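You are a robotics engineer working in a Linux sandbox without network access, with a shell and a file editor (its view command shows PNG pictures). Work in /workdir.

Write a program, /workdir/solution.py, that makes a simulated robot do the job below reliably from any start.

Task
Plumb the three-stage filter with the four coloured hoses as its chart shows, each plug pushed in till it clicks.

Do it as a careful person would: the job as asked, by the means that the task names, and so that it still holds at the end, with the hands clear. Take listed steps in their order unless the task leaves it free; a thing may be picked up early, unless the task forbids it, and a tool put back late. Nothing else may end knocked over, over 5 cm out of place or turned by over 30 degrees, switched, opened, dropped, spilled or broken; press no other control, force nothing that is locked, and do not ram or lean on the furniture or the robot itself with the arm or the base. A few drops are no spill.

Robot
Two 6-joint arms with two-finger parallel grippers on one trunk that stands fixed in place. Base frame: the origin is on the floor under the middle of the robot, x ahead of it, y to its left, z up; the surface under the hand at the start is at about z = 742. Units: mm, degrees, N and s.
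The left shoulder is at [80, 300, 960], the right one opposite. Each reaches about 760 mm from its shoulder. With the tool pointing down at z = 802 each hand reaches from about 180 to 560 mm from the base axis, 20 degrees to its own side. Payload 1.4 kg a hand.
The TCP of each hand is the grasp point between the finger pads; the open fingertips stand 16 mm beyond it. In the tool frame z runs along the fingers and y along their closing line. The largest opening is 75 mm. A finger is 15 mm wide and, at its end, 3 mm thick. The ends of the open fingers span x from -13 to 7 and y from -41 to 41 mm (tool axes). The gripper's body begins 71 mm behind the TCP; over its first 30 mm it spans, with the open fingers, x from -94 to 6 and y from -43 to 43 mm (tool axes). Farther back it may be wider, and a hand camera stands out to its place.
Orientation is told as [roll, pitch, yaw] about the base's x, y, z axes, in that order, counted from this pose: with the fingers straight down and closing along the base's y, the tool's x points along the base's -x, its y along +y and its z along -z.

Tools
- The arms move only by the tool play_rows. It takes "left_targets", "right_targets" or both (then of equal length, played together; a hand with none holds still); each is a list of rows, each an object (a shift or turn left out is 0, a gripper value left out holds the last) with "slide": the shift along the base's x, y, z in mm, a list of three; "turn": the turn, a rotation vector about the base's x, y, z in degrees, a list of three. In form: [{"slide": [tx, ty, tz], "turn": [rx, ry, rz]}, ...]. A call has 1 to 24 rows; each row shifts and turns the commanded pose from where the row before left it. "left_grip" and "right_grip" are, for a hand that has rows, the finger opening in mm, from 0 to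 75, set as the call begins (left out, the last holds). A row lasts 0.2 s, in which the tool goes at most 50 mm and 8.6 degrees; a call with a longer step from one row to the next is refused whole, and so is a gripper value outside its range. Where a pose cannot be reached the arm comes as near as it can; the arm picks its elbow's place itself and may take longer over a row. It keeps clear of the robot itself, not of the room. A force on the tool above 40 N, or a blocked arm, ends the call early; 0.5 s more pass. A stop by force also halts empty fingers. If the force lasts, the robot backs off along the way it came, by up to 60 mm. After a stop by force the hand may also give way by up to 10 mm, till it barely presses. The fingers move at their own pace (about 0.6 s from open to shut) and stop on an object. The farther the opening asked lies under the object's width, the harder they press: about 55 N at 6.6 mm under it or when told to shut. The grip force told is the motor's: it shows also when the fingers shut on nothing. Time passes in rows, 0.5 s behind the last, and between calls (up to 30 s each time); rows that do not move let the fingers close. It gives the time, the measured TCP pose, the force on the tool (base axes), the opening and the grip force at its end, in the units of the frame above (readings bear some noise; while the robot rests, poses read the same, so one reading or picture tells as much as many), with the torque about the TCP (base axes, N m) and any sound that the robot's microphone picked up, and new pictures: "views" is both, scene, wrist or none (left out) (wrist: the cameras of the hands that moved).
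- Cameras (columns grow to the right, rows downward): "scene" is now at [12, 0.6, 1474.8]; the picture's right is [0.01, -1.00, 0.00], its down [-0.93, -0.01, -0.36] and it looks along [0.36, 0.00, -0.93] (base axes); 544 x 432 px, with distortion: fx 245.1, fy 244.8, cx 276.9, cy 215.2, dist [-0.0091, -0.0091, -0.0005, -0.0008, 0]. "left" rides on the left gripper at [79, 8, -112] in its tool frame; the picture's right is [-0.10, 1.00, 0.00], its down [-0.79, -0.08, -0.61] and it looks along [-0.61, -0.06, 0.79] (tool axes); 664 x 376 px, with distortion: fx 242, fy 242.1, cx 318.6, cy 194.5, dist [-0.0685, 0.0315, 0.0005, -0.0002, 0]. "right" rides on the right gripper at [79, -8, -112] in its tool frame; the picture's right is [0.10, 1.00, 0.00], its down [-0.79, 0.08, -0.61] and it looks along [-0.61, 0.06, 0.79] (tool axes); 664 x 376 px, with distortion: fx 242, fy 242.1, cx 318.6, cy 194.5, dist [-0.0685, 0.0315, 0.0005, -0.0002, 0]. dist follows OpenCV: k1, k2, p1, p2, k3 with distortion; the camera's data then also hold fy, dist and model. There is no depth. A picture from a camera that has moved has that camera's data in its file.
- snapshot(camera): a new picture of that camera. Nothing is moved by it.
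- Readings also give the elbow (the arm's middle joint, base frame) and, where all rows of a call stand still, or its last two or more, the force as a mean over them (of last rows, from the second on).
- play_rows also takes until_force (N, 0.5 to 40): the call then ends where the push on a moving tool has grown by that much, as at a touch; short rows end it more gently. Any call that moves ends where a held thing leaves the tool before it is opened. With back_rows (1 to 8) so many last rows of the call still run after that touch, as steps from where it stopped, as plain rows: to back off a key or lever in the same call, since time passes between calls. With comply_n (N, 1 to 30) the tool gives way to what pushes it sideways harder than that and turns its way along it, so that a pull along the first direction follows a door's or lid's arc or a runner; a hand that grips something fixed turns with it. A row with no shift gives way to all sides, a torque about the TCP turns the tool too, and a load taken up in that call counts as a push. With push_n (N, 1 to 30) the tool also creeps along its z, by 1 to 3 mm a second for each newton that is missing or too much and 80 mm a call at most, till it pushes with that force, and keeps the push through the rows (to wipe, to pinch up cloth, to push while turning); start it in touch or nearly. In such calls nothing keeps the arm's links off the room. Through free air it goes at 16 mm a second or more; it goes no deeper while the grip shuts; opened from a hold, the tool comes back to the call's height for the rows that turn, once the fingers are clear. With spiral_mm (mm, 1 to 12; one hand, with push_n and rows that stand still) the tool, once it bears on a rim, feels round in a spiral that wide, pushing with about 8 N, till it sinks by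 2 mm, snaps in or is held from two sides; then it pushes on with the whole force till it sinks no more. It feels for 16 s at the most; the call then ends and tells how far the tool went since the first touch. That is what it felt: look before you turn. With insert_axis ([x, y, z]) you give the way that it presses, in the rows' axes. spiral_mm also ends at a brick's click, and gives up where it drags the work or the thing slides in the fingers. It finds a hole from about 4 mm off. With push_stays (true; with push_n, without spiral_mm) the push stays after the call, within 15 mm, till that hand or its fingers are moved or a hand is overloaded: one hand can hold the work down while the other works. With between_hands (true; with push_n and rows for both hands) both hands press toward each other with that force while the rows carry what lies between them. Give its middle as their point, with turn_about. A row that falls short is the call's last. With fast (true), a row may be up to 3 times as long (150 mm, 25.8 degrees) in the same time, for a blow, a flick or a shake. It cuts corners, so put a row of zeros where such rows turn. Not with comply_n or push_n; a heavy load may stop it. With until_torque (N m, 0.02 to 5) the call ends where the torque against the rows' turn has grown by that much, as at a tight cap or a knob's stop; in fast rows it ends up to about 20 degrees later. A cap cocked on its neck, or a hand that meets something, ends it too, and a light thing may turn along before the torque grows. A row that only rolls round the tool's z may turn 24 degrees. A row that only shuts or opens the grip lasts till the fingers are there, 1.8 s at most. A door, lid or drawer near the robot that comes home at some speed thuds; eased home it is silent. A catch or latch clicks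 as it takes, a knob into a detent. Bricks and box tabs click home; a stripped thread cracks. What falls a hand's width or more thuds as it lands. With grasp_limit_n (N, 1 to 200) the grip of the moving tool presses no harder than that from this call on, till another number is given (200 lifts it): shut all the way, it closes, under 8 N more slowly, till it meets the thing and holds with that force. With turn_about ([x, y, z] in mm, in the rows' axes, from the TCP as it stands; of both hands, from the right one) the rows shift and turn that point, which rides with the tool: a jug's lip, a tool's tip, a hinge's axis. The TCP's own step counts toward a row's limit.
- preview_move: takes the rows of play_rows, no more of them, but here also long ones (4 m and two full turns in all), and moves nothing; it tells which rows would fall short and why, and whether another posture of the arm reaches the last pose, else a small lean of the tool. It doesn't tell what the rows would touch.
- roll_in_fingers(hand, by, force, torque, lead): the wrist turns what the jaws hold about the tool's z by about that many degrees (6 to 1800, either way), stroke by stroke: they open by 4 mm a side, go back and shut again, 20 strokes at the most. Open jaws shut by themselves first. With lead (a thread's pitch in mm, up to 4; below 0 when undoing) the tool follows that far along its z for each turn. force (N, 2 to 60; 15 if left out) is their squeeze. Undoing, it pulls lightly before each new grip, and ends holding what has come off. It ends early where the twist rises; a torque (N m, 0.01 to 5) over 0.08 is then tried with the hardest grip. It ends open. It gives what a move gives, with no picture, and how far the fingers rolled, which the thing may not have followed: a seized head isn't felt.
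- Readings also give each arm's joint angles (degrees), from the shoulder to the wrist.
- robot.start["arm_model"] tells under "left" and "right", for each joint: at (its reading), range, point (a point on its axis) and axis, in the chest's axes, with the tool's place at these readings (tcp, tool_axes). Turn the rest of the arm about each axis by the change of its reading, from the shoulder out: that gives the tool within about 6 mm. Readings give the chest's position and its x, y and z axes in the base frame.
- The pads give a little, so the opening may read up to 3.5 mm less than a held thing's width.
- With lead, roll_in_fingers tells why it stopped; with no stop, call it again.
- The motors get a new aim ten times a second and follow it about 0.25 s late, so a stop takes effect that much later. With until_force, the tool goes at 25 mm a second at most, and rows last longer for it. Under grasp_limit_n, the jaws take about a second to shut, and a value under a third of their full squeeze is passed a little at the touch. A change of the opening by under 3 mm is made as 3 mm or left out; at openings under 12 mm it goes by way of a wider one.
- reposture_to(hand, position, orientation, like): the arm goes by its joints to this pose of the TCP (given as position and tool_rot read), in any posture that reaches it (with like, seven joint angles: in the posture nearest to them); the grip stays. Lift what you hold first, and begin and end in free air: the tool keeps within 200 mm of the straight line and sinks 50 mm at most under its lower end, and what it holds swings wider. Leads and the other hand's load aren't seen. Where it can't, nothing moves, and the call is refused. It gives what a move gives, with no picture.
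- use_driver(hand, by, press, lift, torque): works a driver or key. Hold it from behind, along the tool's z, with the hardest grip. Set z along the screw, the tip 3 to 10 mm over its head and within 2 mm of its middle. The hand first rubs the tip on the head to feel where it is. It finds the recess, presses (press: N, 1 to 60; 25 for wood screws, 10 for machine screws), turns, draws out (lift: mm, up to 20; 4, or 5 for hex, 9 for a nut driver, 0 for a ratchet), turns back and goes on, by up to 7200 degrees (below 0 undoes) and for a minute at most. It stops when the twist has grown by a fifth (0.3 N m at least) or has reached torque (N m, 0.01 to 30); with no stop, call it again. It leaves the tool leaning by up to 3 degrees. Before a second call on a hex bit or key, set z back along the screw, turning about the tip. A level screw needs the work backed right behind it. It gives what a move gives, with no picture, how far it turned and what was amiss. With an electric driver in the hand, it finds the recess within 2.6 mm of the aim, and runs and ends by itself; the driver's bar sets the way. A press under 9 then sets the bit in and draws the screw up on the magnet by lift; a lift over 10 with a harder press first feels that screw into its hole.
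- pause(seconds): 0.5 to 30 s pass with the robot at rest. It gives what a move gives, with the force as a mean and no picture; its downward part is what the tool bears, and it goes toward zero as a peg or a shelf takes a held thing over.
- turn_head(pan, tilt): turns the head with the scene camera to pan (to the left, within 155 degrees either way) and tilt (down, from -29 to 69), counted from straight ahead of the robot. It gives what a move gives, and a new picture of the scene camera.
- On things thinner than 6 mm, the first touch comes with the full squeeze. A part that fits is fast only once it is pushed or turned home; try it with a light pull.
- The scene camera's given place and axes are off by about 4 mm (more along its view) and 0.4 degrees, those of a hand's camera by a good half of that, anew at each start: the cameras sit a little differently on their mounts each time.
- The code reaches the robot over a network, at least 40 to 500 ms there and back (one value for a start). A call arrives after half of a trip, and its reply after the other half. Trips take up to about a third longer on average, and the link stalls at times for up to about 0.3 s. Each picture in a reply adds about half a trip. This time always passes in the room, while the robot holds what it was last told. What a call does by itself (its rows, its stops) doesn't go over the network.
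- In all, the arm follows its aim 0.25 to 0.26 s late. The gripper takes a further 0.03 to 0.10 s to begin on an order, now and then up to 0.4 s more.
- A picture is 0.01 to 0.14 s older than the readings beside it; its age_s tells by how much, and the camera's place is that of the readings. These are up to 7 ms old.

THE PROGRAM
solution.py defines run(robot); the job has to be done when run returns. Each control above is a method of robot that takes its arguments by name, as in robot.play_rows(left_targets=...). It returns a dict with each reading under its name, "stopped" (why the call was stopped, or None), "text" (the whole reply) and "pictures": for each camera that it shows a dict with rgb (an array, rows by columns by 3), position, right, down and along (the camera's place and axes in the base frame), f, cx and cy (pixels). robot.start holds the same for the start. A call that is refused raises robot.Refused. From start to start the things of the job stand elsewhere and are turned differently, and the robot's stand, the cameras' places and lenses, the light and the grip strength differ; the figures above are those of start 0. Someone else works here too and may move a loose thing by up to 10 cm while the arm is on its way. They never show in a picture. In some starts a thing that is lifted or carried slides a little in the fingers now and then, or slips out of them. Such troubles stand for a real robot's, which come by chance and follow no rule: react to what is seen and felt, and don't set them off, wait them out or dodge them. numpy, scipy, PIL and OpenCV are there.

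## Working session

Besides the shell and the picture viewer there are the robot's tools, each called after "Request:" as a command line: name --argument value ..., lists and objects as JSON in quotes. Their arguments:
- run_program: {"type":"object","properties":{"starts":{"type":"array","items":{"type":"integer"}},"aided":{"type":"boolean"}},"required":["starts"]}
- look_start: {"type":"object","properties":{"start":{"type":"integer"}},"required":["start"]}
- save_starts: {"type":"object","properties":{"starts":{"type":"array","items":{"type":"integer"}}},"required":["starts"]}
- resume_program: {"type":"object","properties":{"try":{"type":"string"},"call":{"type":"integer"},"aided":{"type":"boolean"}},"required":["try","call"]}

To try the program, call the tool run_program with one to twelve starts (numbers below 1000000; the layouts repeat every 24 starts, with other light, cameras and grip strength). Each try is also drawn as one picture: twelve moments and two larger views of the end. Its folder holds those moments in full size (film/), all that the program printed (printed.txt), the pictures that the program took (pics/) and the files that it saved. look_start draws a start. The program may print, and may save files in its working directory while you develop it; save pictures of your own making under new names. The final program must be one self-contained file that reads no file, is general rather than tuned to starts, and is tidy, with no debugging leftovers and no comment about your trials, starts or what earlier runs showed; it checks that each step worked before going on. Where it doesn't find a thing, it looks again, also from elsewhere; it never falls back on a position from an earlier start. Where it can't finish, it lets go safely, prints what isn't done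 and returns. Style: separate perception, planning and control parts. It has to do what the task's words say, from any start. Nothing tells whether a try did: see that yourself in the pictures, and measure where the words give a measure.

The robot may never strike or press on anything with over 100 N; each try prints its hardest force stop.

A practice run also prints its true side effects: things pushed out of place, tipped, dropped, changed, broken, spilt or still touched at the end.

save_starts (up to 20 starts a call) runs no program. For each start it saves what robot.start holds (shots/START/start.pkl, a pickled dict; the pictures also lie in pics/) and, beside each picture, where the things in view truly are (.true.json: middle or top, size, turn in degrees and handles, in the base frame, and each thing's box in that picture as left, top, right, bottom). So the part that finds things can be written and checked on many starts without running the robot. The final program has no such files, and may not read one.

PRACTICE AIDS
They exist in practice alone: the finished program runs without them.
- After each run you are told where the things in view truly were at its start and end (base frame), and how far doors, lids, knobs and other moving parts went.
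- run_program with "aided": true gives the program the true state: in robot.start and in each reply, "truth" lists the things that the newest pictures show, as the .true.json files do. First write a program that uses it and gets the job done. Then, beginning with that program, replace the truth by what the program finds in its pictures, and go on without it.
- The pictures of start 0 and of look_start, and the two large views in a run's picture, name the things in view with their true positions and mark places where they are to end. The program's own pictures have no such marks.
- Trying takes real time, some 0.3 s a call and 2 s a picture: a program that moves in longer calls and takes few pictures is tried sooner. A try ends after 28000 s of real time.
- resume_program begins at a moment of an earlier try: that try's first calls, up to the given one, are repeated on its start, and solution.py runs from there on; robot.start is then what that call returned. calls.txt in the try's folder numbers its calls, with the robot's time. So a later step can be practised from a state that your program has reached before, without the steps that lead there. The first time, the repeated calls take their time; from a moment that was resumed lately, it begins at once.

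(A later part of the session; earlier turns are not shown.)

Request:
run_program --starts '[4801,4803,4805,4807,4809,4811,4813,4815,4816,4818,4820,4822]'

```text
start 4801: the program ran to its end; ended at 673 s after 403 calls; force stops 0; side effects: none; picture: runs/031_start4801/film.png
truly, at the start (base frame, mm): red hose middle [303.0, -163.0, 746.0]; red hose plug middle [386.0, -107.0, 749.0], turned 106.0 degrees; red hose plug middle [406.0, -164.0, 749.0], turned 106.0 degrees; yellow hose middle [299.0, 89.0, 746.0]; yellow hose plug middle [398.0, 108.0, 749.0], turned 83.0 degrees; yellow hose plug middle [392.0, 48.0, 749.0], turned 84.0 degrees; green hose middle [261.0, -245.0, 746.0]; green hose plug middle [360.0, -225.0, 749.0], turned 85.0 degrees; green hose plug middle [356.0, -276.0, 749.0], turned 88.0 degrees; blue hose middle [307.0, -32.0, 746.0]; blue hose plug middle [405.0, -6.0, 749.0], turned 87.0 degrees; blue hose plug middle [402.0, -66.0, 749.0], turned 88.0 degrees; scaled disc middle [365.0, -475.0, 750.0], turned -90.0 degrees; short divider middle [615.0, 413.0, 771.0], turned 0.0 degrees; long divider middle [615.0, 447.0, 771.0], turned 0.0 degrees; short divider middle [615.0, 481.0, 771.0], turned 0.0 degrees
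truly, at the end (base frame, mm): red hose middle [371.0, 68.0, 857.0]; red hose plug middle [466.0, 100.0, 869.0], turned 89.0 degrees; red hose plug middle [466.0, 37.0, 870.0], turned 90.0 degrees; yellow hose middle [370.0, -38.0, 860.0]; yellow hose plug middle [466.0, -7.0, 870.0], turned 90.0 degrees; yellow hose plug middle [466.0, -68.0, 870.0], turned 90.0 degrees; green hose middle [370.0, -142.0, 859.0]; green hose plug middle [466.0, -112.0, 869.0], turned 90.0 degrees; green hose plug middle [466.0, -173.0, 870.0], turned 90.0 degrees; blue hose middle [371.0, -248.0, 856.0]; blue hose plug middle [466.0, -217.0, 869.0], turned 90.0 degrees; blue hose plug middle [466.0, -280.0, 869.0], turned 91.0 degrees; knurled nut middle [425.0, -605.0, 890.0], turned -90.0 degrees; spray guard middle [425.0, -605.0, 872.0], turned -90.0 degrees; black disc middle [425.0, -605.0, 868.0], turned -90.0 degrees; scaled disc middle [365.0, -475.0, 750.0], turned -90.0 degrees

start 4803: the program ran to its end; ended at 739 s after 476 calls; force stops 3, the hardest at 42 N; side effects: none; picture: runs/031_start4803/film.png
truly, at the start (base frame, mm): red hose middle [297.0, -60.0, 746.0]; red hose plug middle [372.0, 7.0, 749.0], turned 115.0 degrees; red hose plug middle [397.0, -47.0, 749.0], turned 115.0 degrees; yellow hose middle [314.0, 170.0, 746.0]; yellow hose plug middle [381.0, 246.0, 749.0], turned 121.0 degrees; yellow hose plug middle [412.0, 195.0, 749.0], turned 121.0 degrees; green hose middle [324.0, -144.0, 746.0]; green hose plug middle [421.0, -115.0, 749.0], turned 90.0 degrees; green hose plug middle [421.0, -175.0, 749.0], turned 90.0 degrees; blue hose middle [294.0, 77.0, 746.0]; blue hose plug middle [377.0, 136.0, 749.0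], turned 108.0 degrees; blue hose plug middle [395.0, 78.0, 749.0], turned 108.0 degrees; scaled disc middle [365.0, -325.0, 750.0], turned -90.0 degrees; knurled nut middle [425.0, -455.0, 890.0], turned -90.0 degrees; spray guard middle [425.0, -455.0, 872.0], turned -90.0 degrees; black disc middle [425.0, -455.0, 868.0], turned -90.0 degrees
truly, at the end (base frame, mm): red hose middle [370.0, 218.0, 860.0]; red hose plug middle [466.0, 250.0, 870.0], turned 90.0 degrees; red hose plug middle [466.0, 187.0, 870.0], turned 90.0 degrees; yellow hose middle [370.0, 111.0, 860.0]; yellow hose plug middle [466.0, 143.0, 870.0], turned 91.0 degrees; yellow hose plug middle [466.0, 82.0, 869.0], turned 90.0 degrees; green hose middle [370.0, 8.0, 859.0]; green hose plug middle [466.0, 38.0, 869.0], turned 90.0 degrees; green hose plug middle [466.0, -23.0, 870.0], turned 90.0 degrees; blue hose middle [371.0, -97.0, 857.0]; blue hose plug middle [466.0, -67.0, 869.0], turned 90.0 degrees; blue hose plug middle [466.0, -130.0, 869.0], turned 91.0 degrees; knurled nut middle [425.0, -455.0, 890.0], turned -90.0 degrees; spray guard middle [425.0, -455.0, 872.0], turned -90.0 degrees; black disc middle [425.0, -455.0, 868.0], turned -90.0 degrees; scrap tray middle [335.0, -600.0, 756.0], turned -90.0 degrees

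start 4805: the program ran to its end; ended at 599 s after 344 calls; force stops 0; side effects: none; picture: runs/031_start4805/film.png
truly, at the start (base frame, mm): red hose middle [333.0, 0.0, 746.0]; red hose plug middle [429.0, 37.0, 749.0], turned 95.0 degrees; red hose plug middle [429.0, -22.0, 749.0], turned 96.0 degrees; yellow hose middle [324.0, 220.0, 746.0]; yellow hose plug middle [422.0, 249.0, 749.0], turned 89.0 degrees; yellow hose plug middle [420.0, 189.0, 749.0], turned 89.0 degrees; green hose middle [260.0, -74.0, 746.0]; green hose plug middle [344.0, -117.0, 749.0], turned 47.0 degrees; green hose plug middle [337.0, -134.0, 749.0], turned 67.0 degrees; blue hose middle [263.0, 120.0, 746.0]; blue hose plug middle [364.0, 116.0, 749.0], turned 71.0 degrees; blue hose plug middle [345.0, 60.0, 749.0], turned 71.0 degrees; scaled disc middle [365.0, -325.0, 750.0], turned -90.0 degrees; knurled nut middle [425.0, -455.0, 890.0], turned -90.0 degrees; spray guard middle [425.0, -455.0, 872.0], turned -90.0 degrees; black disc middle [425.0, -455.0, 868.0], turned -90.0 degrees
truly, at the end (base frame, mm): red hose middle [371.0, 218.0, 858.0]; red hose plug middle [466.0, 250.0, 869.0], turned 89.0 degrees; red hose plug middle [466.0, 187.0, 869.0], turned 90.0 degrees; yellow hose middle [370.0, 112.0, 860.0]; yellow hose plug middle [466.0, 143.0, 870.0], turned 90.0 degrees; yellow hose plug middle [466.0, 82.0, 870.0], turned 90.0 degrees; green hose middle [371.0, 8.0, 859.0]; green hose plug middle [466.0, 38.0, 870.0], turned 90.0 degrees; green hose plug middle [466.0, -23.0, 869.0], turned 90.0 degrees; blue hose middle [371.0, -99.0, 857.0]; blue hose plug middle [466.0, -67.0, 869.0], turned 90.0 degrees; blue hose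 plug middle [466.0, -130.0, 869.0], turned 91.0 degrees; knurled nut middle [425.0, -455.0, 890.0], turned -90.0 degrees; spray guard middle [425.0, -455.0, 872.0], turned -90.0 degrees; black disc middle [425.0, -455.0, 868.0], turned -90.0 degrees; scrap tray middle [335.0, -600.0, 756.0], turned -90.0 degrees

start 4807: the program ran to its end; ended at 593 s after 366 calls; force stops 1, the hardest at 40 N; side effects: none; picture: runs/031_start4807/film.png
truly, at the start (base frame, mm): red hose middle [288.0, -67.0, 746.0]; red hose plug middle [389.0, -73.0, 749.0], turned 69.0 degrees; red hose plug middle [368.0, -129.0, 749.0], turned 69.0 degrees; yellow hose middle [237.0, 117.0, 746.0]; yellow hose plug middle [326.0, 167.0, 749.0], turned 102.0 degrees; yellow hose plug middle [338.0, 108.0, 749.0], turned 102.0 degrees; green hose middle [324.0, -187.0, 746.0]; green hose plug middle [425.0, -178.0, 749.0], turned 78.0 degrees; green hose plug middle [412.0, -236.0, 749.0], turned 78.0 degrees; blue hose middle [299.0, 37.0, 746.0]; blue hose plug middle [400.0, 42.0, 749.0], turned 75.0 degrees; blue hose plug middle [385.0, -16.0, 749.0], turned 76.0 degrees; scaled disc middle [365.0, -425.0, 750.0], turned -90.0 degrees; spray guard middle [425.0, -555.0, 872.0], turned -90.0 degrees; short divider middle [615.0, 463.0, 771.0], turned 0.0 degrees; long divider middle [615.0, 497.0, 771.0], turned 0.0 degrees
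truly, at the end (base frame, mm): red hose middle [371.0, 118.0, 859.0]; red hose plug middle [466.0, 150.0, 870.0], turned 90.0 degrees; red hose plug middle [466.0, 87.0, 869.0], turned 90.0 degrees; yellow hose middle [370.0, 11.0, 859.0]; yellow hose plug middle [466.0, 43.0, 870.0], turned 90.0 degrees; yellow hose plug middle [466.0, -18.0, 870.0], turned 90.0 degrees; green hose middle [370.0, -92.0, 860.0]; green hose plug middle [466.0, -62.0, 870.0], turned 90.0 degrees; green hose plug middle [466.0, -123.0, 869.0], turned 90.0 degrees; blue hose middle [371.0, -198.0, 857.0]; blue hose plug middle [466.0, -167.0, 869.0], turned 90.0 degrees; blue hose plug middle [466.0, -230.0, 869.0], turned 91.0 degrees; knurled nut middle [425.0, -555.0, 890.0], turned -90.0 degrees; spray guard middle [425.0, -555.0, 872.0], turned -90.0 degrees; black disc middle [425.0, -555.0, 868.0], turned -90.0 degrees; scaled disc middle [365.0, -425.0, 750.0], turned -90.0 degrees

start 4809: the program ran to its end; ended at 740 s after 382 calls; force stops 0; side effects: none; picture: runs/031_start4809/film.png
truly, at the start (base frame, mm): red hose middle [323.0, 6.0, 746.0]; red hose plug middle [422.0, 27.0, 749.0], turned 85.0 degrees; red hose plug middle [416.0, -33.0, 749.0], turned 85.0 degrees; yellow hose middle [229.0, 177.0, 747.0]; yellow hose plug middle [289.0, 255.0, 750.0], turned 127.0 degrees; yellow hose plug middle [304.0, 234.0, 750.0], turned 144.0 degrees; green hose middle [285.0, -75.0, 746.0]; green hose plug middle [385.0, -91.0, 749.0], turned 64.0 degrees; green hose plug middle [358.0, -145.0, 749.0], turned 64.0 degrees; blue hose middle [244.0, 141.0, 749.0]; blue hose plug middle [347.0, 121.0, 749.0], turned 62.0 degrees; blue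 hose plug middle [303.0, 56.0, 750.0], turned 53.0 degrees; scaled disc middle [365.0, -325.0, 750.0], turned -90.0 degrees; knurled nut middle [425.0, -455.0, 890.0], turned -90.0 degrees; spray guard middle [425.0, -455.0, 872.0], turned -90.0 degrees; black disc middle [425.0, -455.0, 868.0], turned -90.0 degrees
truly, at the end (base frame, mm): red hose middle [371.0, 217.0, 859.0]; red hose plug middle [466.0, 250.0, 870.0], turned 90.0 degrees; red hose plug middle [466.0, 187.0, 870.0], turned 90.0 degrees; yellow hose middle [370.0, 111.0, 860.0]; yellow hose plug middle [466.0, 143.0, 870.0], turned 91.0 degrees; yellow hose plug middle [466.0, 82.0, 870.0], turned 90.0 degrees; green hose middle [370.0, 7.0, 860.0]; green hose plug middle [466.0, 38.0, 870.0], turned 91.0 degrees; green hose plug middle [466.0, -23.0, 869.0], turned 90.0 degrees; blue hose middle [370.0, -98.0, 858.0]; blue hose plug middle [466.0, -67.0, 870.0], turned 90.0 degrees; blue hose plug middle [466.0, -130.0, 869.0], turned 90.0 degrees; knurled nut middle [425.0, -455.0, 890.0], turned -90.0 degrees; spray guard middle [425.0, -455.0, 872.0], turned -90.0 degrees; black disc middle [425.0, -455.0, 868.0], turned -90.0 degrees; scrap tray middle [335.0, -600.0, 756.0], turned -90.0 degrees

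start 4811: the program ran to its end; ended at 694 s after 443 calls; force stops 0; side effects: none; picture: runs/031_start4811/film.png
truly, at the start (base frame, mm): red hose middle [292.0, 1.0, 746.0]; red hose plug middle [393.0, -6.0, 749.0], turned 69.0 degrees; red hose plug middle [371.0, -62.0, 749.0], turned 69.0 degrees; yellow hose middle [294.0, 151.0, 748.0]; yellow hose plug middle [366.0, 218.0, 749.0], turned 118.0 degrees; yellow hose plug middle [377.0, 197.0, 750.0], turned 136.0 degrees; green hose middle [273.0, -92.0, 746.0]; green hose plug middle [369.0, -123.0, 749.0], turned 55.0 degrees; green hose plug middle [335.0, -172.0, 749.0], turned 55.0 degrees; blue hose middle [305.0, 91.0, 748.0]; blue hose plug middle [406.0, 80.0, 749.0], turned 65.0 degrees; blue hose plug middle [379.0, 23.0, 749.0], turned 65.0 degrees; scaled disc middle [365.0, -375.0, 750.0], turned -90.0 degrees; knurled nut middle [425.0, -505.0, 890.0], turned -90.0 degrees; spray guard middle [425.0, -505.0, 872.0], turned -90.0 degrees; black disc middle [425.0, -505.0, 868.0], turned -90.0 degrees
truly, at the end (base frame, mm): red hose middle [371.0, 169.0, 858.0]; red hose plug middle [466.0, 200.0, 869.0], turned 89.0 degrees; red hose plug middle [466.0, 137.0, 870.0], turned 90.0 degrees; yellow hose middle [370.0, 62.0, 860.0]; yellow hose plug middle [466.0, 93.0, 870.0], turned 90.0 degrees; yellow hose plug middle [466.0, 32.0, 869.0], turned 90.0 degrees; green hose middle [370.0, -43.0, 858.0]; green hose plug middle [466.0, -12.0, 869.0], turned 90.0 degrees; green hose plug middle [466.0, -73.0, 869.0], turned 90.0 degrees; blue hose middle [371.0, -149.0, 858.0]; blue hose plug middle [466.0, -117.0, 869.0], turned 90.0 degrees; blue hose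 plug middle [466.0, -180.0, 869.0], turned 91.0 degrees; knurled nut middle [425.0, -505.0, 890.0], turned -90.0 degrees; spray guard middle [425.0, -505.0, 872.0], turned -90.0 degrees; black disc middle [425.0, -505.0, 868.0], turned -90.0 degrees; scrap tray middle [335.0, -650.0, 756.0], turned -90.0 degrees

start 4813: the program ran to its end; ended at 557 s after 358 calls; force stops 0; side effects: none; picture: runs/031_start4813/film.png
truly, at the start (base frame, mm): red hose middle [265.0, -53.0, 746.0]; red hose plug middle [363.0, -33.0, 749.0], turned 87.0 degrees; red hose plug middle [359.0, -75.0, 749.0], turned 95.0 degrees; yellow hose middle [254.0, 184.0, 746.0]; yellow hose plug middle [350.0, 217.0, 749.0], turned 92.0 degrees; yellow hose plug middle [352.0, 157.0, 749.0], turned 92.0 degrees; green hose middle [321.0, -135.0, 746.0]; green hose plug middle [421.0, -147.0, 749.0], turned 65.0 degrees; green hose plug middle [397.0, -202.0, 749.0], turned 66.0 degrees; blue hose middle [301.0, 84.0, 746.0]; blue hose plug middle [403.0, 87.0, 749.0], turned 74.0 degrees; blue hose plug middle [386.0, 29.0, 749.0], turned 74.0 degrees; scaled disc middle [365.0, -375.0, 750.0], turned -90.0 degrees; knurled nut middle [425.0, -505.0, 890.0], turned -90.0 degrees; spray guard middle [425.0, -505.0, 872.0], turned -90.0 degrees; black disc middle [425.0, -505.0, 868.0], turned -90.0 degrees
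truly, at the end (base frame, mm): red hose middle [370.0, 168.0, 857.0]; red hose plug middle [466.0, 200.0, 869.0], turned 88.0 degrees; red hose plug middle [465.0, 137.0, 869.0], turned 90.0 degrees; yellow hose middle [370.0, 61.0, 859.0]; yellow hose plug middle [466.0, 93.0, 870.0], turned 90.0 degrees; yellow hose plug middle [466.0, 32.0, 869.0], turned 90.0 degrees; green hose middle [370.0, -43.0, 860.0]; green hose plug middle [466.0, -12.0, 870.0], turned 91.0 degrees; green hose plug middle [466.0, -73.0, 870.0], turned 90.0 degrees; blue hose middle [370.0, -149.0, 859.0]; blue hose plug middle [466.0, -117.0, 869.0], turned 90.0 degrees; blue hose plug middle [466.0, -180.0, 870.0], turned 91.0 degrees; knurled nut middle [425.0, -505.0, 890.0], turned -90.0 degrees; spray guard middle [425.0, -505.0, 872.0], turned -90.0 degrees; black disc middle [425.0, -505.0, 868.0], turned -90.0 degrees; scrap tray middle [335.0, -650.0, 756.0], turned -90.0 degrees

start 4815: the program ran to its end; ended at 738 s after 448 calls; force stops 1, the hardest at 40 N; side effects: none; picture: runs/031_start4815/film.png
truly, at the start (base frame, mm): red hose middle [306.0, -98.0, 746.0]; red hose plug middle [401.0, -62.0, 749.0], turned 94.0 degrees; red hose plug middle [404.0, -122.0, 749.0], turned 94.0 degrees; yellow hose middle [246.0, 139.0, 746.0]; yellow hose plug middle [347.0, 148.0, 749.0], turned 78.0 degrees; yellow hose plug middle [334.0, 90.0, 749.0], turned 78.0 degrees; green hose middle [286.0, -200.0, 746.0]; green hose plug middle [379.0, -161.0, 749.0], turned 96.0 degrees; green hose plug middle [385.0, -220.0, 749.0], turned 96.0 degrees; blue hose middle [278.0, 33.0, 746.0]; blue hose plug middle [379.0, 41.0, 749.0], turned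 77.0 degrees; blue hose plug middle [366.0, -17.0, 749.0], turned 77.0 degrees; scaled disc middle [365.0, -425.0, 750.0], turned -90.0 degrees; spray guard middle [425.0, -555.0, 872.0], turned -90.0 degrees; short divider middle [615.0, 463.0, 771.0], turned 0.0 degrees; long divider middle [615.0, 497.0, 771.0], turned 0.0 degrees
truly, at the end (base frame, mm): red hose middle [371.0, 118.0, 860.0]; red hose plug middle [466.0, 150.0, 870.0], turned 91.0 degrees; red hose plug middle [466.0, 87.0, 869.0], turned 90.0 degrees; yellow hose middle [370.0, 12.0, 860.0]; yellow hose plug middle [466.0, 43.0, 870.0], turned 91.0 degrees; yellow hose plug middle [466.0, -18.0, 869.0], turned 90.0 degrees; green hose middle [370.0, -93.0, 859.0]; green hose plug middle [466.0, -62.0, 870.0], turned 90.0 degrees; green hose plug middle [466.0, -123.0, 869.0], turned 90.0 degrees; blue hose middle [371.0, -200.0, 858.0]; blue hose plug middle [466.0, -167.0, 869.0], turned 90.0 degrees; blue hose plug middle [466.0, -230.0, 869.0], turned 90.0 degrees; knurled nut middle [425.0, -555.0, 890.0], turned -90.0 degrees; spray guard middle [425.0, -555.0, 872.0], turned -90.0 degrees; black disc middle [425.0, -555.0, 868.0], turned -90.0 degrees; scaled disc middle [365.0, -425.0, 750.0], turned -90.0 degrees

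start 4816: the program ran to its end; ended at 628 s after 358 calls; force stops 0; side effects: none; picture: runs/031_start4816/film.png
truly, at the start (base frame, mm): red hose middle [293.0, -21.0, 746.0]; red hose plug middle [391.0, 4.0, 749.0], turned 87.0 degrees; red hose plug middle [388.0, -56.0, 749.0], turned 87.0 degrees; yellow hose middle [261.0, 184.0, 746.0]; yellow hose plug middle [347.0, 236.0, 749.0], turned 104.0 degrees; yellow hose plug middle [362.0, 178.0, 749.0], turned 103.0 degrees; green hose middle [320.0, -238.0, 745.0]; green hose plug middle [396.0, -172.0, 749.0], turned 114.0 degrees; green hose plug middle [421.0, -227.0, 750.0], turned 114.0 degrees; blue hose middle [278.0, 104.0, 746.0]; blue hose plug middle [380.0, 116.0, 749.0], turned 80.0 degrees; blue hose plug middle [367.0, 57.0, 749.0], turned 79.0 degrees; scaled disc middle [365.0, -375.0, 750.0], turned -90.0 degrees; knurled nut middle [425.0, -505.0, 890.0], turned -90.0 degrees; spray guard middle [425.0, -505.0, 872.0], turned -90.0 degrees; black disc middle [425.0, -505.0, 868.0], turned -90.0 degrees
truly, at the end (base frame, mm): red hose middle [370.0, 168.0, 860.0]; red hose plug middle [466.0, 200.0, 870.0], turned 90.0 degrees; red hose plug middle [466.0, 137.0, 869.0], turned 90.0 degrees; yellow hose middle [370.0, 62.0, 860.0]; yellow hose plug middle [466.0, 93.0, 870.0], turned 90.0 degrees; yellow hose plug middle [466.0, 32.0, 870.0], turned 90.0 degrees; green hose middle [370.0, -44.0, 860.0]; green hose plug middle [466.0, -12.0, 870.0], turned 91.0 degrees; green hose plug middle [466.0, -73.0, 870.0], turned 90.0 degrees; blue hose middle [370.0, -149.0, 859.0]; blue hose plug middle [466.0, -117.0, 869.0], turned 90.0 degrees;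 blue hose plug middle [466.0, -180.0, 870.0], turned 91.0 degrees; knurled nut middle [425.0, -505.0, 890.0], turned -90.0 degrees; spray guard middle [425.0, -505.0, 872.0], turned -90.0 degrees; black disc middle [425.0, -505.0, 868.0], turned -90.0 degrees; scrap tray middle [335.0, -650.0, 756.0], turned -90.0 degrees

start 4818: the program ran to its end; ended at 698 s after 450 calls; force stops 0; side effects: none; picture: runs/031_start4818/film.png
truly, at the start (base frame, mm): red hose middle [280.0, -28.0, 746.0]; red hose plug middle [381.0, -21.0, 749.0], turned 76.0 degrees; red hose plug middle [367.0, -80.0, 749.0], turned 76.0 degrees; yellow hose middle [320.0, 249.0, 746.0]; yellow hose plug middle [421.0, 251.0, 749.0], turned 74.0 degrees; yellow hose plug middle [405.0, 194.0, 749.0], turned 74.0 degrees; green hose middle [295.0, -198.0, 746.0]; green hose plug middle [374.0, -134.0, 749.0], turned 112.0 degrees; green hose plug middle [396.0, -190.0, 749.0], turned 112.0 degrees; blue hose middle [283.0, 54.0, 746.0]; blue hose plug middle [376.0, 93.0, 749.0], turned 96.0 degrees; blue hose plug middle [382.0, 34.0, 749.0], turned 96.0 degrees; scaled disc middle [365.0, -375.0, 750.0], turned -90.0 degrees; spray guard middle [425.0, -505.0, 872.0], turned -90.0 degrees; black disc middle [425.0, -505.0, 868.0], turned -90.0 degrees; short divider middle [615.0, 513.0, 771.0], turned 0.0 degrees
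truly, at the end (base frame, mm): red hose middle [371.0, 168.0, 858.0]; red hose plug middle [466.0, 200.0, 869.0], turned 90.0 degrees; red hose plug middle [466.0, 137.0, 870.0], turned 90.0 degrees; yellow hose middle [370.0, 62.0, 859.0]; yellow hose plug middle [466.0, 93.0, 870.0], turned 90.0 degrees; yellow hose plug middle [466.0, 32.0, 869.0], turned 90.0 degrees; green hose middle [370.0, -43.0, 859.0]; green hose plug middle [466.0, -12.0, 870.0], turned 90.0 degrees; green hose plug middle [466.0, -73.0, 869.0], turned 90.0 degrees; blue hose middle [371.0, -148.0, 855.0]; blue hose plug middle [466.0, -117.0, 869.0], turned 90.0 degrees; blue hose plug middle [466.0, -180.0, 869.0], turned 90.0 degrees; knurled nut middle [425.0, -505.0, 890.0], turned -90.0 degrees; spray guard middle [425.0, -505.0, 872.0], turned -90.0 degrees; black disc middle [425.0, -505.0, 868.0], turned -90.0 degrees; scaled disc middle [365.0, -375.0, 750.0], turned -90.0 degrees
Trying again: the plug is no longer where it was seen.

start 4820: the program ran to its end; ended at 791 s after 407 calls; force stops 0; side effects: none; picture: runs/031_start4820/film.png
truly, at the start (base frame, mm): red hose middle [276.0, -73.0, 746.0]; red hose plug middle [377.0, -81.0, 749.0], turned 68.0 degrees; red hose plug middle [355.0, -137.0, 749.0], turned 68.0 degrees; yellow hose middle [319.0, 219.0, 745.0]; yellow hose plug middle [418.0, 199.0, 750.0], turned 61.0 degrees; yellow hose plug middle [390.0, 147.0, 749.0], turned 61.0 degrees; green hose middle [321.0, -210.0, 746.0]; green hose plug middle [422.0, -216.0, 749.0], turned 69.0 degrees; green hose plug middle [401.0, -273.0, 749.0], turned 69.0 degrees; blue hose middle [282.0, 39.0, 746.0]; blue hose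 plug middle [382.0, 24.0, 749.0], turned 64.0 degrees; blue hose plug middle [356.0, -30.0, 749.0], turned 64.0 degrees; scaled disc middle [365.0, -425.0, 750.0], turned -90.0 degrees; spray guard middle [425.0, -555.0, 872.0], turned -90.0 degrees; short divider middle [615.0, 463.0, 771.0], turned 0.0 degrees; long divider middle [615.0, 497.0, 771.0], turned 0.0 degrees
truly, at the end (base frame, mm): red hose middle [371.0, 118.0, 857.0]; red hose plug middle [466.0, 150.0, 869.0], turned 88.0 degrees; red hose plug middle [466.0, 87.0, 869.0], turned 90.0 degrees; yellow hose middle [370.0, 10.0, 859.0]; yellow hose plug middle [466.0, 43.0, 870.0], turned 91.0 degrees; yellow hose plug middle [466.0, -18.0, 869.0], turned 90.0 degrees; green hose middle [370.0, -93.0, 860.0]; green hose plug middle [466.0, -62.0, 870.0], turned 91.0 degrees; green hose plug middle [466.0, -123.0, 869.0], turned 90.0 degrees; blue hose middle [370.0, -199.0, 859.0]; blue hose plug middle [466.0, -167.0, 869.0], turned 90.0 degrees; blue hose plug middle [466.0, -230.0, 870.0], turned 91.0 degrees; knurled nut middle [425.0, -555.0, 890.0], turned -90.0 degrees; spray guard middle [425.0, -555.0, 872.0], turned -90.0 degrees; black disc middle [425.0, -555.0, 868.0], turned -90.0 degrees; scaled disc middle [365.0, -425.0, 750.0], turned -90.0 degrees

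start 4822: the program ran to its end; ended at 795 s after 506 calls; force stops 2, the hardest at 40 N; side effects: none; picture: runs/031_start4822/film.png
truly, at the start (base frame, mm): red hose middle [268.0, -78.0, 746.0]; red hose plug middle [355.0, -26.0, 749.0], turned 104.0 degrees; red hose plug middle [369.0, -84.0, 749.0], turned 104.0 degrees; yellow hose middle [285.0, 135.0, 746.0]; yellow hose plug middle [356.0, 207.0, 749.0], turned 118.0 degrees; yellow hose plug middle [384.0, 154.0, 749.0], turned 118.0 degrees; green hose middle [325.0, -179.0, 746.0]; green hose plug middle [418.0, -138.0, 749.0], turned 96.0 degrees; green hose plug middle [424.0, -198.0, 749.0], turned 96.0 degrees; blue hose middle [307.0, 41.0, 746.0]; blue hose plug middle [397.0, 87.0, 749.0], turned 100.0 degrees; blue hose plug middle [407.0, 28.0, 749.0], turned 100.0 degrees; scaled disc middle [365.0, -375.0, 750.0], turned -90.0 degrees; knurled nut middle [425.0, -505.0, 890.0], turned -90.0 degrees; spray guard middle [425.0, -505.0, 872.0], turned -90.0 degrees; black disc middle [425.0, -505.0, 868.0], turned -90.0 degrees
truly, at the end (base frame, mm): red hose middle [370.0, 167.0, 860.0]; red hose plug middle [466.0, 200.0, 870.0], turned 91.0 degrees; red hose plug middle [466.0, 137.0, 870.0], turned 90.0 degrees; yellow hose middle [370.0, 62.0, 860.0]; yellow hose plug middle [466.0, 93.0, 870.0], turned 90.0 degrees; yellow hose plug middle [466.0, 32.0, 869.0], turned 90.0 degrees; green hose middle [370.0, -42.0, 859.0]; green hose plug middle [466.0, -12.0, 870.0], turned 90.0 degrees; green hose plug middle [466.0, -73.0, 869.0], turned 90.0 degrees; blue hose middle [371.0, -147.0, 858.0]; blue hose plug middle [466.0, -117.0, 869.0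], turned 90.0 degrees; blue hose plug middle [466.0, -180.0, 869.0], turned 90.0 degrees; knurled nut middle [425.0, -505.0, 890.0], turned -90.0 degrees; spray guard middle [425.0, -505.0, 872.0], turned -90.0 degrees; black disc middle [425.0, -505.0, 868.0], turned -90.0 degrees; scrap tray middle [335.0, -650.0, 756.0], turned -90.0 degrees
Trying again: the fingers hold no plug (opening 4 mm).
Trying again: the second yellow plug lies where it cannot be grasped.
Trying again: the second yellow plug lies where it cannot be grasped.
Trying again: the second yellow plug lies where it cannot be grasped.
```

```bash
cd /workdir && md5sum solution.py keep/final_03.py && ls runs | tail -30 && cat mos.py && ls runs/03*4822* | head -20
```

```text
5dc7be658d0c45a2a6b18ff337a2f6a7  solution.py
5dc7be658d0c45a2a6b18ff337a2f6a7  keep/final_03.py
028_start2406
028_start2410
028_start2417
029_start2406
029_start2410
029_start2414
030_start4800
030_start4802
030_start4804
030_start4806
030_start4808
030_start4810
030_start4812
030_start4814
030_start4817
030_start4819
030_start4821
030_start4823
031_start4801
031_start4803
031_start4805
031_start4807
031_start4809
031_start4811
031_start4813
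031_start4815
031_start4816
031_start4818
031_start4820
031_start4822
import sys,cv2,numpy as np,glob
d=sys.argv[1]; out=[]
for n in sys.argv[2:]:
    f=glob.glob(f'{d}/pics/{int(n.rstrip("lrs")):03d}_{n[-1] if n[-1] in "lrs" else "[lr]"}*.png')[0]
    a=cv2.imread(f)
    a=a[::-1,::-1].copy() if 'scene' not in f else cv2.resize(a[70:258,106:438],(664,376),interpolation=cv2.INTER_CUBIC)
    cv2.putText(a,n,(5,370),0,.7,(0,255,255),2); out.append(a)
if len(out)%2: out.append(out[0]*0)
cv2.imwrite('/workdir/v/a.png',np.vstack([np.hstack(out[i:i+2]) for i in range(0,len(out),2)]))
calls.txt
film
film.png
pics
printed.txt
solution.py
```

```bash
cd /workdir && for r in 031_start4822 030_start4800 031_start4818; do echo == $r; cat runs/$r/printed.txt; done; cat runs/031_start4822/calls.txt | cut -c1-170 | head -400; ls runs/031_start4822/pics | grep png | tr '\n' ' '; ls runs/031_start4822/film
```

```text
== 031_start4822
Trying again: the fingers hold no plug (opening 4 mm).
Trying again: the second yellow plug lies where it cannot be grasped.
Trying again: the second yellow plug lies where it cannot be grasped.
Trying again: the second yellow plug lies where it cannot be grasped.
== 030_start4800
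Trying again: a finger came down on something.
== 031_start4818
Trying again: the plug is no longer where it was seen.
1 2.6 s play_rows
2 5.2 s play_rows
3 5.3 s snapshot
4 5.7 s snapshot
5 9.3 s play_rows
6 9.4 s snapshot
7 11.5 s play_rows
8 11.6 s snapshot
9 13.2 s play_rows
10 13.3 s snapshot
11 15.5 s play_rows
12 17.1 s play_rows
13 18.6 s play_rows
14 18.7 s snapshot
15 20.6 s play_rows
16 20.7 s snapshot
17 23.4 s play_rows
18 24.2 s play_rows
19 25.4 s play_rows
20 26.8 s play_rows
21 26.9 s snapshot
22 32.5 s play_rows
23 34.4 s play_rows
24 38.0 s play_rows
25 38.1 s snapshot
26 39.9 s play_rows
27 40.9 s play_rows
28 42.1 s play_rows
29 44.9 s play_rows
30 45.0 s snapshot
31 48.2 s play_rows
32 48.2 s snapshot
33 50.2 s play_rows
34 50.3 s snapshot
35 54.3 s play_rows
36 57.3 s play_rows
37 57.4 s snapshot
38 59.2 s play_rows
39 60.6 s play_rows
40 62.0 s play_rows
41 62.1 s snapshot
42 64.8 s play_rows
43 65.6 s play_rows
44 66.6 s play_rows
45 68.1 s play_rows
46 68.2 s snapshot
47 72.3 s play_rows
48 76.0 s play_rows
49 76.0 s snapshot
50 77.6 s play_rows
51 78.6 s play_rows
52 79.8 s play_rows
53 84.2 s play_rows
54 84.3 s snapshot
55 86.9 s play_rows
56 87.0 s snapshot
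57 88.9 s play_rows
58 89.0 s snapshot
59 92.5 s play_rows
60 97.0 s play_rows
61 97.1 s snapshot
62 99.0 s play_rows
63 100.4 s play_rows
64 101.8 s play_rows
65 101.9 s snapshot
66 103.8 s play_rows
67 103.9 s snapshot
68 106.7 s play_rows
69 107.5 s play_rows
70 108.5 s play_rows
71 109.9 s play_rows
72 110.0 s snapshot
73 115.2 s play_rows
74 117.8 s play_rows
75 119.2 s play_rows
76 119.3 s snapshot
77 121.8 s play_rows
78 123.4 s play_rows
79 123.5 s snapshot
80 126.5 s play_rows
81 126.6 s snapshot
82 128.1 s play_rows
83 129.7 s play_rows
84 131.3 s play_rows
85 132.9 s play_rows
86 134.5 s play_rows
87 134.6 s snapshot
88 137.7 s play_rows
89 139.7 s play_rows
90 139.8 s snapshot
91 143.6 s play_rows
92 147.8 s play_rows
93 150.0 s play_rows
94 152.4 s play_rows
95 153.2 s play_rows
96 154.2 s play_rows
97 155.4 s play_rows
98 157.3 s play_rows
99 157.4 s snapshot
100 160.3 s play_rows
101 161.8 s play_rows
102 163.2 s play_rows
103 163.3 s snapshot
104 165.6 s play_rows
105 166.4 s play_rows
106 167.4 s play_rows
107 168.8 s play_rows
108 168.9 s snapshot
109 172.0 s play_rows
110 173.4 s play_rows
111 173.5 s snapshot
112 175.7 s play_rows
113 177.3 s play_rows
114 177.4 s snapshot
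115 180.6 s play_rows
116 180.7 s snapshot
117 182.1 s play_rows
118 183.9 s play_rows
119 185.5 s play_rows
120 185.6 s snapshot
121 187.5 s play_rows
122 187.6 s snapshot
123 190.6 s play_rows
124 192.8 s play_rows
125 192.9 s snapshot
126 196.7 s play_rows
127 200.9 s play_rows
128 203.0 s play_rows
129 203.9 s play_rows
130 204.9 s play_rows
131 206.1 s play_rows
132 209.3 s play_rows
133 209.4 s snapshot
134 212.2 s play_rows
135 212.3 s snapshot
136 214.2 s play_rows
137 214.3 s snapshot
138 217.8 s play_rows
139 221.8 s play_rows
140 221.9 s snapshot
141 224.2 s play_rows
142 225.6 s play_rows
143 227.1 s play_rows
144 227.2 s snapshot
145 229.9 s play_rows
146 230.7 s play_rows
147 231.7 s play_rows
148 233.1 s play_rows
149 233.2 s snapshot
150 236.7 s play_rows
151 238.9 s play_rows
152 240.3 s play_rows
153 240.4 s snapshot
154 243.1 s play_rows
155 243.2 s snapshot
156 246.2 s play_rows
157 246.3 s snapshot
158 247.7 s play_rows
159 249.3 s play_rows
160 251.0 s play_rows
161 251.1 s snapshot
162 254.1 s play_rows
163 256.1 s play_rows
164 256.2 s snapshot
165 260.1 s play_rows
166 264.3 s play_rows
167 265.7 s play_rows
168 266.8 s play_rows
169 268.0 s play_rows
170 269.8 s play_rows
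171 269.9 s snapshot
172 273.1 s play_rows
173 274.5 s play_rows
174 275.9 s play_rows
175 276.0 s snapshot
176 278.0 s play_rows
177 278.1 s snapshot
178 280.6 s play_rows
179 281.4 s play_rows
180 282.5 s play_rows
181 283.9 s play_rows
182 284.0 s snapshot
183 287.4 s play_rows
184 288.8 s play_rows
185 288.9 s snapshot
186 291.4 s play_rows
187 291.5 s snapshot
188 294.6 s play_rows
189 294.7 s snapshot
190 296.1 s play_rows
191 297.7 s play_rows
192 299.3 s play_rows
193 299.4 s snapshot
194 301.6 s play_rows
195 301.7 s snapshot
196 304.5 s play_rows
197 306.3 s play_rows
198 306.4 s snapshot
199 310.4 s play_rows
200 314.6 s play_rows
201 316.0 s play_rows
202 317.0 s play_rows
203 318.2 s play_rows
204 322.3 s play_rows
205 322.4 s snapshot
206 324.8 s play_rows
207 324.9 s snapshot
208 326.8 s play_rows
209 326.9 s snapshot
210 328.4 s play_rows
211 328.5 s snapshot
212 330.7 s play_rows
213 332.1 s play_rows
214 333.5 s play_rows
215 333.6 s snapshot
216 335.6 s play_rows
217 335.7 s snapshot
218 338.2 s play_rows
219 339.0 s play_rows
220 340.2 s play_rows
221 341.6 s play_rows
222 341.7 s snapshot
223 345.7 s play_rows
224 347.9 s play_rows
225 349.3 s play_rows
226 349.4 s snapshot
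227 351.8 s play_rows
228 351.9 s snapshot
229 354.8 s play_rows
230 354.9 s snapshot
231 356.4 s play_rows
232 358.0 s play_rows
233 359.6 s play_rows
234 361.3 s play_rows
235 362.9 s play_rows
236 363.0 s snapshot
237 365.0 s play_rows
238 365.1 s snapshot
239 368.0 s play_rows
240 370.0 s play_rows
241 370.1 s snapshot
242 374.0 s play_rows
243 378.2 s play_rows
244 382.8 s play_rows
245 384.2 s play_rows
246 385.2 s play_rows
247 386.4 s play_rows
248 388.2 s play_rows
249 388.4 s snapshot
250 391.5 s play_rows
251 392.9 s play_rows
252 394.3 s play_rows
253 394.4 s snapshot
254 396.9 s play_rows
255 397.7 s play_rows
256 398.7 s play_rows
257 400.1 s play_rows
258 400.2 s snapshot
259 403.3 s play_rows
260 404.5 s play_rows
261 404.7 s snapshot
262 406.7 s play_rows
263 406.8 s snapshot
264 409.6 s play_rows
265 409.8 s snapshot
266 411.3 s play_rows
267 413.1 s play_rows
268 414.7 s play_rows
269 414.8 s snapshot
270 416.6 s play_rows
271 416.7 s snapshot
272 419.5 s play_rows
273 421.3 s play_rows
274 421.4 s snapshot
275 423.8 s play_rows
276 425.8 s play_rows
277 427.7 s play_rows
278 429.6 s play_rows
279 431.4 s play_rows
280 431.5 s snapshot
281 434.5 s play_rows
282 435.8 s play_rows
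283 435.9 s snapshot
284 438.7 s play_rows
285 440.7 s play_rows
286 442.5 s play_rows
287 444.3 s play_rows
288 444.4 s snapshot
289 447.6 s play_rows
290 447.7 s snapshot
291 449.1 s play_rows
292 450.9 s play_rows
293 451.0 s snapshot
294 454.7 s play_rows
295 456.5 s play_rows
296 458.3 s play_rows
297 460.1 s play_rows
298 461.1 s play_rows
299 462.3 s play_rows
300 464.8 s play_rows
301 464.9 s snapshot
302 468.8 s play_rows
303 468.9 s snapshot
304 472.2 s play_rows
305 472.3 s snapshot
306 474.4 s play_rows
307 474.5 s snapshot
308 478.3 s play_rows
309 478.4 s snapshot
310 481.7 s play_rows
311 481.8 s snapshot
312 483.9 s play_rows
313 484.1 s snapshot
314 488.0 s play_rows
315 488.1 s snapshot
316 491.4 s play_rows
317 491.5 s snapshot
318 493.6 s play_rows
319 493.7 s snapshot
320 495.3 s play_rows
321 496.7 s play_rows
322 496.8 s snapshot
323 499.4 s play_rows
324 500.5 s play_rows
325 504.6 s play_rows
326 504.7 s snapshot
327 509.2 s play_rows
328 509.3 s snapshot
329 514.1 s play_rows
330 514.2 s snapshot
331 516.0 s play_rows
332 517.0 s play_rows
333 519.1 s play_rows
334 519.1 s snapshot
335 520.7 s play_rows
336 521.8 s play_rows
337 523.0 s play_rows
338 527.4 s play_rows
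339 527.5 s snapshot
340 532.2 s play_rows
341 532.4 s snapshot
342 534.6 s play_rows
343 536.1 s play_rows
344 537.5 s play_rows
345 537.6 s snapshot
346 539.7 s play_rows
347 539.8 s snapshot
348 542.4 s play_rows
349 543.2 s play_rows
350 544.3 s play_rows
351 545.7 s play_rows
352 545.8 s snapshot
353 549.1 s play_rows
354 551.3 s play_rows
355 552.7 s play_rows
356 552.8 s snapshot
357 555.2 s play_rows
358 555.3 s snapshot
359 558.4 s play_rows
360 558.5 s snapshot
361 559.9 s play_rows
362 561.5 s play_rows
363 563.1 s play_rows
364 564.8 s play_rows
365 564.9 s snapshot
366 566.7 s play_rows
367 568.3 s play_rows
368 568.4 s snapshot
369 571.2 s play_rows
370 573.1 s play_rows
371 573.2 s snapshot
372 575.5 s play_rows
373 577.5 s play_rows
374 579.3 s play_rows
375 579.4 s snapshot
376 582.4 s play_rows
377 582.6 s snapshot
378 584.0 s play_rows
379 585.6 s play_rows
380 587.2 s play_rows
381 589.0 s play_rows
382 590.6 s play_rows
383 590.7 s snapshot
384 593.6 s play_rows
385 595.6 s play_rows
386 595.7 s snapshot
387 599.5 s play_rows
388 603.7 s play_rows
389 608.4 s play_rows
390 609.8 s play_rows
391 610.8 s play_rows
392 612.0 s play_rows
393 613.6 s play_rows
394 613.7 s snapshot
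395 618.8 s play_rows
396 622.1 s play_rows
397 622.2 s snapshot
398 625.2 s play_rows
399 626.6 s play_rows
400 628.0 s play_rows
000_left.png 000_right.png 000_scene.png 004_scene.png 005_scene.png 007_left.png 010_left.png 012_left.png 017_left.png 019_left.png 025_left.png 031_left.png 037_scene.png 039_left.png 042_left.png 046_right.png 050_right.png 056_right.png 060_right.png 067_scene.png 069_left.png 071_left.png 075_right.png 080_right.png 082_right.png 088_right.png 093_right.png 097_right.png 099_right.png 106_right.png 110_right.png 121_right.png 125_right.png 131_right.png 134_right.png 138_right.png 140_right.png 145_right.png 147_right.png 150_right.png 160_scene.png 162_left.png 164_left.png 168_right.png 172_right.png 177_right.png 182_right.png 184_right.png 186_right.png 191_right.png 194_right.png 202_right.png 206_right.png 208_right.png 214_right.png 217_right.png 219_right.png 221_right.png 226_right.png 228_right.png 231_right.png 239_scene.png 241_left.png 243_left.png 245_left.png 249_left.png 251_left.png 257_left.png 261_left.png 263_left.png 265_left.png 272_left.png 274_left.png 277_left.png 286_left.png 290_left.png 295_left.png 299_left.png 301_left.png 303_left.png 307_left.png 309_left.png 312_left.png 319_left.png 322_left.png 327_left.png 329_left.png 333_left.png 341_left.png 343_scene.png 345_left.png 347_left.png 349_scene.png 351_left.png 353_left.png 355_scene.png 357_left.png 359_left.png 362_left.png 366_left.png 368_left.png 371_left.png 375_left.png 380_scene.png 382_right.png 386_right.png 388_right.png 393_right.png 397_right.png 399_right.png 402_right.png 407_right.png 410_right.png 413_right.png 417_right.png 419_right.png 426_right.png 429_right.png 437_right.png 441_left.png 445_left.png 450_left.png 453_left.png 455_left.png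 457_left.png 461_left.png 465_left.png 467_left.png 470_left.png 477_scene.png 479_left.png 483_left.png 488_left.png 492_left.png 494_left.png 496_left.png 500_left.png 504_left.png 512_left.png 516_left.png 521_left.png 524_left.png 527_left.png 529_left.png 531_left.png 535_left.png 538_left.png 541_left.png 549_left.png 553_right.png 00_0s.png
01_23s.png
02_72s.png
03_107s.png
04_157s.png
05_209s.png
06_322s.png
07_449s.png
08_514s.png
09_586s.png
10_711s.png
11_795s.png
```

```bash
cd /workdir && cat solution.py | wc -l && grep -n "^def \|^class \|^    def " solution.py
```

```text
1876
20:def unit_vector(v):
25:def turn(rotvec):
30:def turn_between(start, end):
35:def heading(yaw, rise=0.0):
40:def angles_of(direction):
46:def hand_axes(yaw=0.0, lean=0.0, roll=0.0):
52:class Pose:
55:    def __init__(self, p, R):
58:    def __matmul__(self, other):
61:    def inverse(self):
64:    def out(self, points):
67:    def into(self, points):
70:    def moved(self, shift=(0, 0, 0), rotvec=(0, 0, 0)):
103:def gripper_parts(gap):
114:def lettering(word, width, height, stroke):
134:def ring(inner, outer):
140:class Mark:
143:    def __init__(self, name, ink, margin, y, z, on_canister=False, coarse=True):
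157:def filter_marks():
174:def rings(profile):
184:class Plug:
187:    def __init__(self, centre, direction, score=0.0):
190:    def at(self, along):
193:    def frame(self):
197:    def carried(self, pose):
201:    def lowest(self):
209:def white_balanced(rgb):
219:class View:
222:    def __init__(self, picture, pose=None):
238:    def strength(self, colour):
245:    def purity(self, colour, floor=6):
253:    def share(self, colour):
257:    def project(self, points, pose=None):
268:    def rays(self, pixels):
274:    def at_height(self, pixels, z):
278:    def inside(self, pixels, border=1):
281:    def hide(self, parts, pose, grow=0):
290:def sample(image, pixels):
299:def summit(scores, row, column):
311:def patches(view, colour, purity):
324:def label_rows(view):
338:def find_filter(view, table_height):
348:def read_chart(view):
368:def table_map(view, image, x_range, y_range, step=3.0):
375:def plug_places(view, colour):
385:def bend_place(view, colour, plugs):
394:def clutter(view, y):
404:class Locator:
409:    def __init__(self):
412:    def stamp(self, view, mark, pose):
441:    def matches(self, view, grey, blocked, pose, reach, plugged):
474:    def solve(view, found, start, prior, slack):
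490:    def agreeing(self, view, found, prior):
508:    def settle(self, view, grey, blocked, pose, prior, plugged):
519:    def locate(self, view, plugged=()):
548:def outline(view, frame, points, spacing):
563:def covered_by(view, frame, points, pixels, margin):
568:def colour_edges(view, colour, inner, lines):
579:def white_edges(view, lines):
584:def edges_of(view, colour, plug, reach):
617:def fit_plug(views, colour, plug, belief, reaches=(5, 3, 2, 2)):
645:def resting_height(rise):
650:def on_table(plug):
657:def likeness(view, share, centres, directions):
666:    def mean(image, places):
683:def table_zone(view):
692:def find_plugs(view, colour):
734:def plug_gap(a, b):
740:def refine_plug(views, colour, plug):
745:def room_beside(view, plug, colours):
762:def fit_held(view, colour, tool, held):
767:    def belief(plug):
778:def find_held(view, colour, tool, held):
793:def plug_in_port(port, depth=TIP - SHOULDER):
797:def depth_in_port(view, colour, port):
815:def grown(mask, pixels):
820:def pieces(mask, touching):
827:def in_line(one, other):
835:def cuts_in(mask, spot, plug_radius):
842:def find_crossings(view, colours):
872:def zone_of(ports):
876:def crowding(y, others, width):
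880:def possible_steps(chart, lies, covers, middle, parking):
909:def plan_steps(chart, lies, covers, middle, parking, tried):
928:def hook_among(crossings):
937:def unhooking_way(plug, pivot, others):
963:class Grasp(namedtuple('Grasp', 'lean roll left right')):
967:    def opening(self):
970:    def pose(self, plug):
981:def pointing_in(x, y, z):
986:def trailing_plug(port, free):
991:def hand_for(held, plug):
999:def hose_line(one, other):
1007:def hand_points(opening):
1015:def grasp_cost(plug, grasp, points, hoses):
1034:def grasps_for(plug, room, hoses):
1045:def leftmost_first(plugs):
1061:class Chain:
1064:    def __init__(self, model, chest):
1072:    def forward(self, joints):
1082:    def pose(self, joints):
1085:    def solve(self, pose, joints):
1096:    def margin(self, joints):
1099:    def lead(self, joints, force):
1104:class Arm:
1108:    def __init__(self, robot, side):
1118:    def note(self, reply):
1128:    def rise(self, axes):
1133:    def pose(self):
1137:    def as_read(self, pose):
1141:    def joints_for(self, pose):
1144:    def picture(self):
1151:    def correct(self, view):
1156:    def centre_camera(self, aside):
1161:    def play(self, path, pace, grip=None, **options):
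1176:    def move(self, *poses, pace=BRISK, grip=None):
1185:    def swing_to(self, pose):
1195:    def grip(self, opening, **options):
1198:    def run_up(self, pose, way, back):
1205:    def come_to(self, pose, run_up, pace=SLOW):
1215:    def meets_robot(self, pose):
1219:    def reaches(self, pose):
1224:class Push:
1228:    def __init__(self, arm):
1234:    def advance(self):
1237:    def ramp(self, start, end):
1240:    def play(self, forces, advance, pace):
1248:    def to(self, force, advance, pace=2 * SLOW):
1252:    def thrust(self, force):
1257:    def ease(self, back):
1274:class Setback(Exception):
1278:class Hand:
1281:    def __init__(self, robot, side, locator, plugged):
1287:    def look(self):
1293:    def go(self, *poses, **options):
1298:    def overhead(self):
1303:    def own_side(self, y):
1308:    def rest(self):
1315:    def go_to_look(self, x, y, yaw, lean, z=OVER_LOOPS):
1321:    def survey(self, colour, place, count):
1334:    def look_down(self, y):
1339:    def find_again(self, colour, plug, survey):
1353:    def pick(self, colour, plug, grasp, survey):
1383:    def holds(self):
1386:    def check_hold(self):
1390:    def see_held(self):
1402:    def tip(self):
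1405:    def bring(self, *places, pace=CAREFUL):
1410:    def carry(self, y, z):
1415:    def lower(self, *places):
1422:    def set_down(self, y):
1427:    def let_go(self):
1432:    def line_up(self, tip, run_up, within):
1445:    def touch_face(self, spot, run_up):
1456:    def insert(self, port):
1485:    def depth_in(self, mouth):
1490:    def clicked(self):
1493:    def press(self, push):
1499:    def take_in_port(self, port, lean):
1514:    def press_home(self, port):
1523:    def pull_out(self, colour, port):
1535:    def recover(self, place=None):
1558:class Job:
1559:    def __init__(self, robot):
1571:    def overviews(self):
1579:    def study(self):
1595:    def take(self, side):
1601:    def working_side(self, y):
1604:    def places_of(self, colours):
1625:    def crossings_of(self, places):
1640:    def hoses_in_air(self, colour, plug):
1651:    def choose_grasp(self, first, colour, view, plugs, goals, least_lean):
1668:    def fetch(self, side, colour, view, plugs, goals, least_lean=0):
1680:    def survey(self, side, colour, place, count):
1686:    def unhook(self, crossings, places):
1707:    def shift(self, side, colour, view, plugs, spot):
1717:    def begin_hose(self, step, place):
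1740:    def ports_of(self, colour):
1745:    def finish_hose(self, colour):
1760:    def undo_hose(self, colour):
1770:    def press_again(self, port):
1776:    def inspect(self, ports):
1797:    def colour_of(self, port):
1800:    def filled(self, colour):
1803:    def unclicked(self):
1806:    def next_step(self):
1835:    def recover(self):
1844:    def work(self):
1862:    def report(self):
1870:def run(robot):
```

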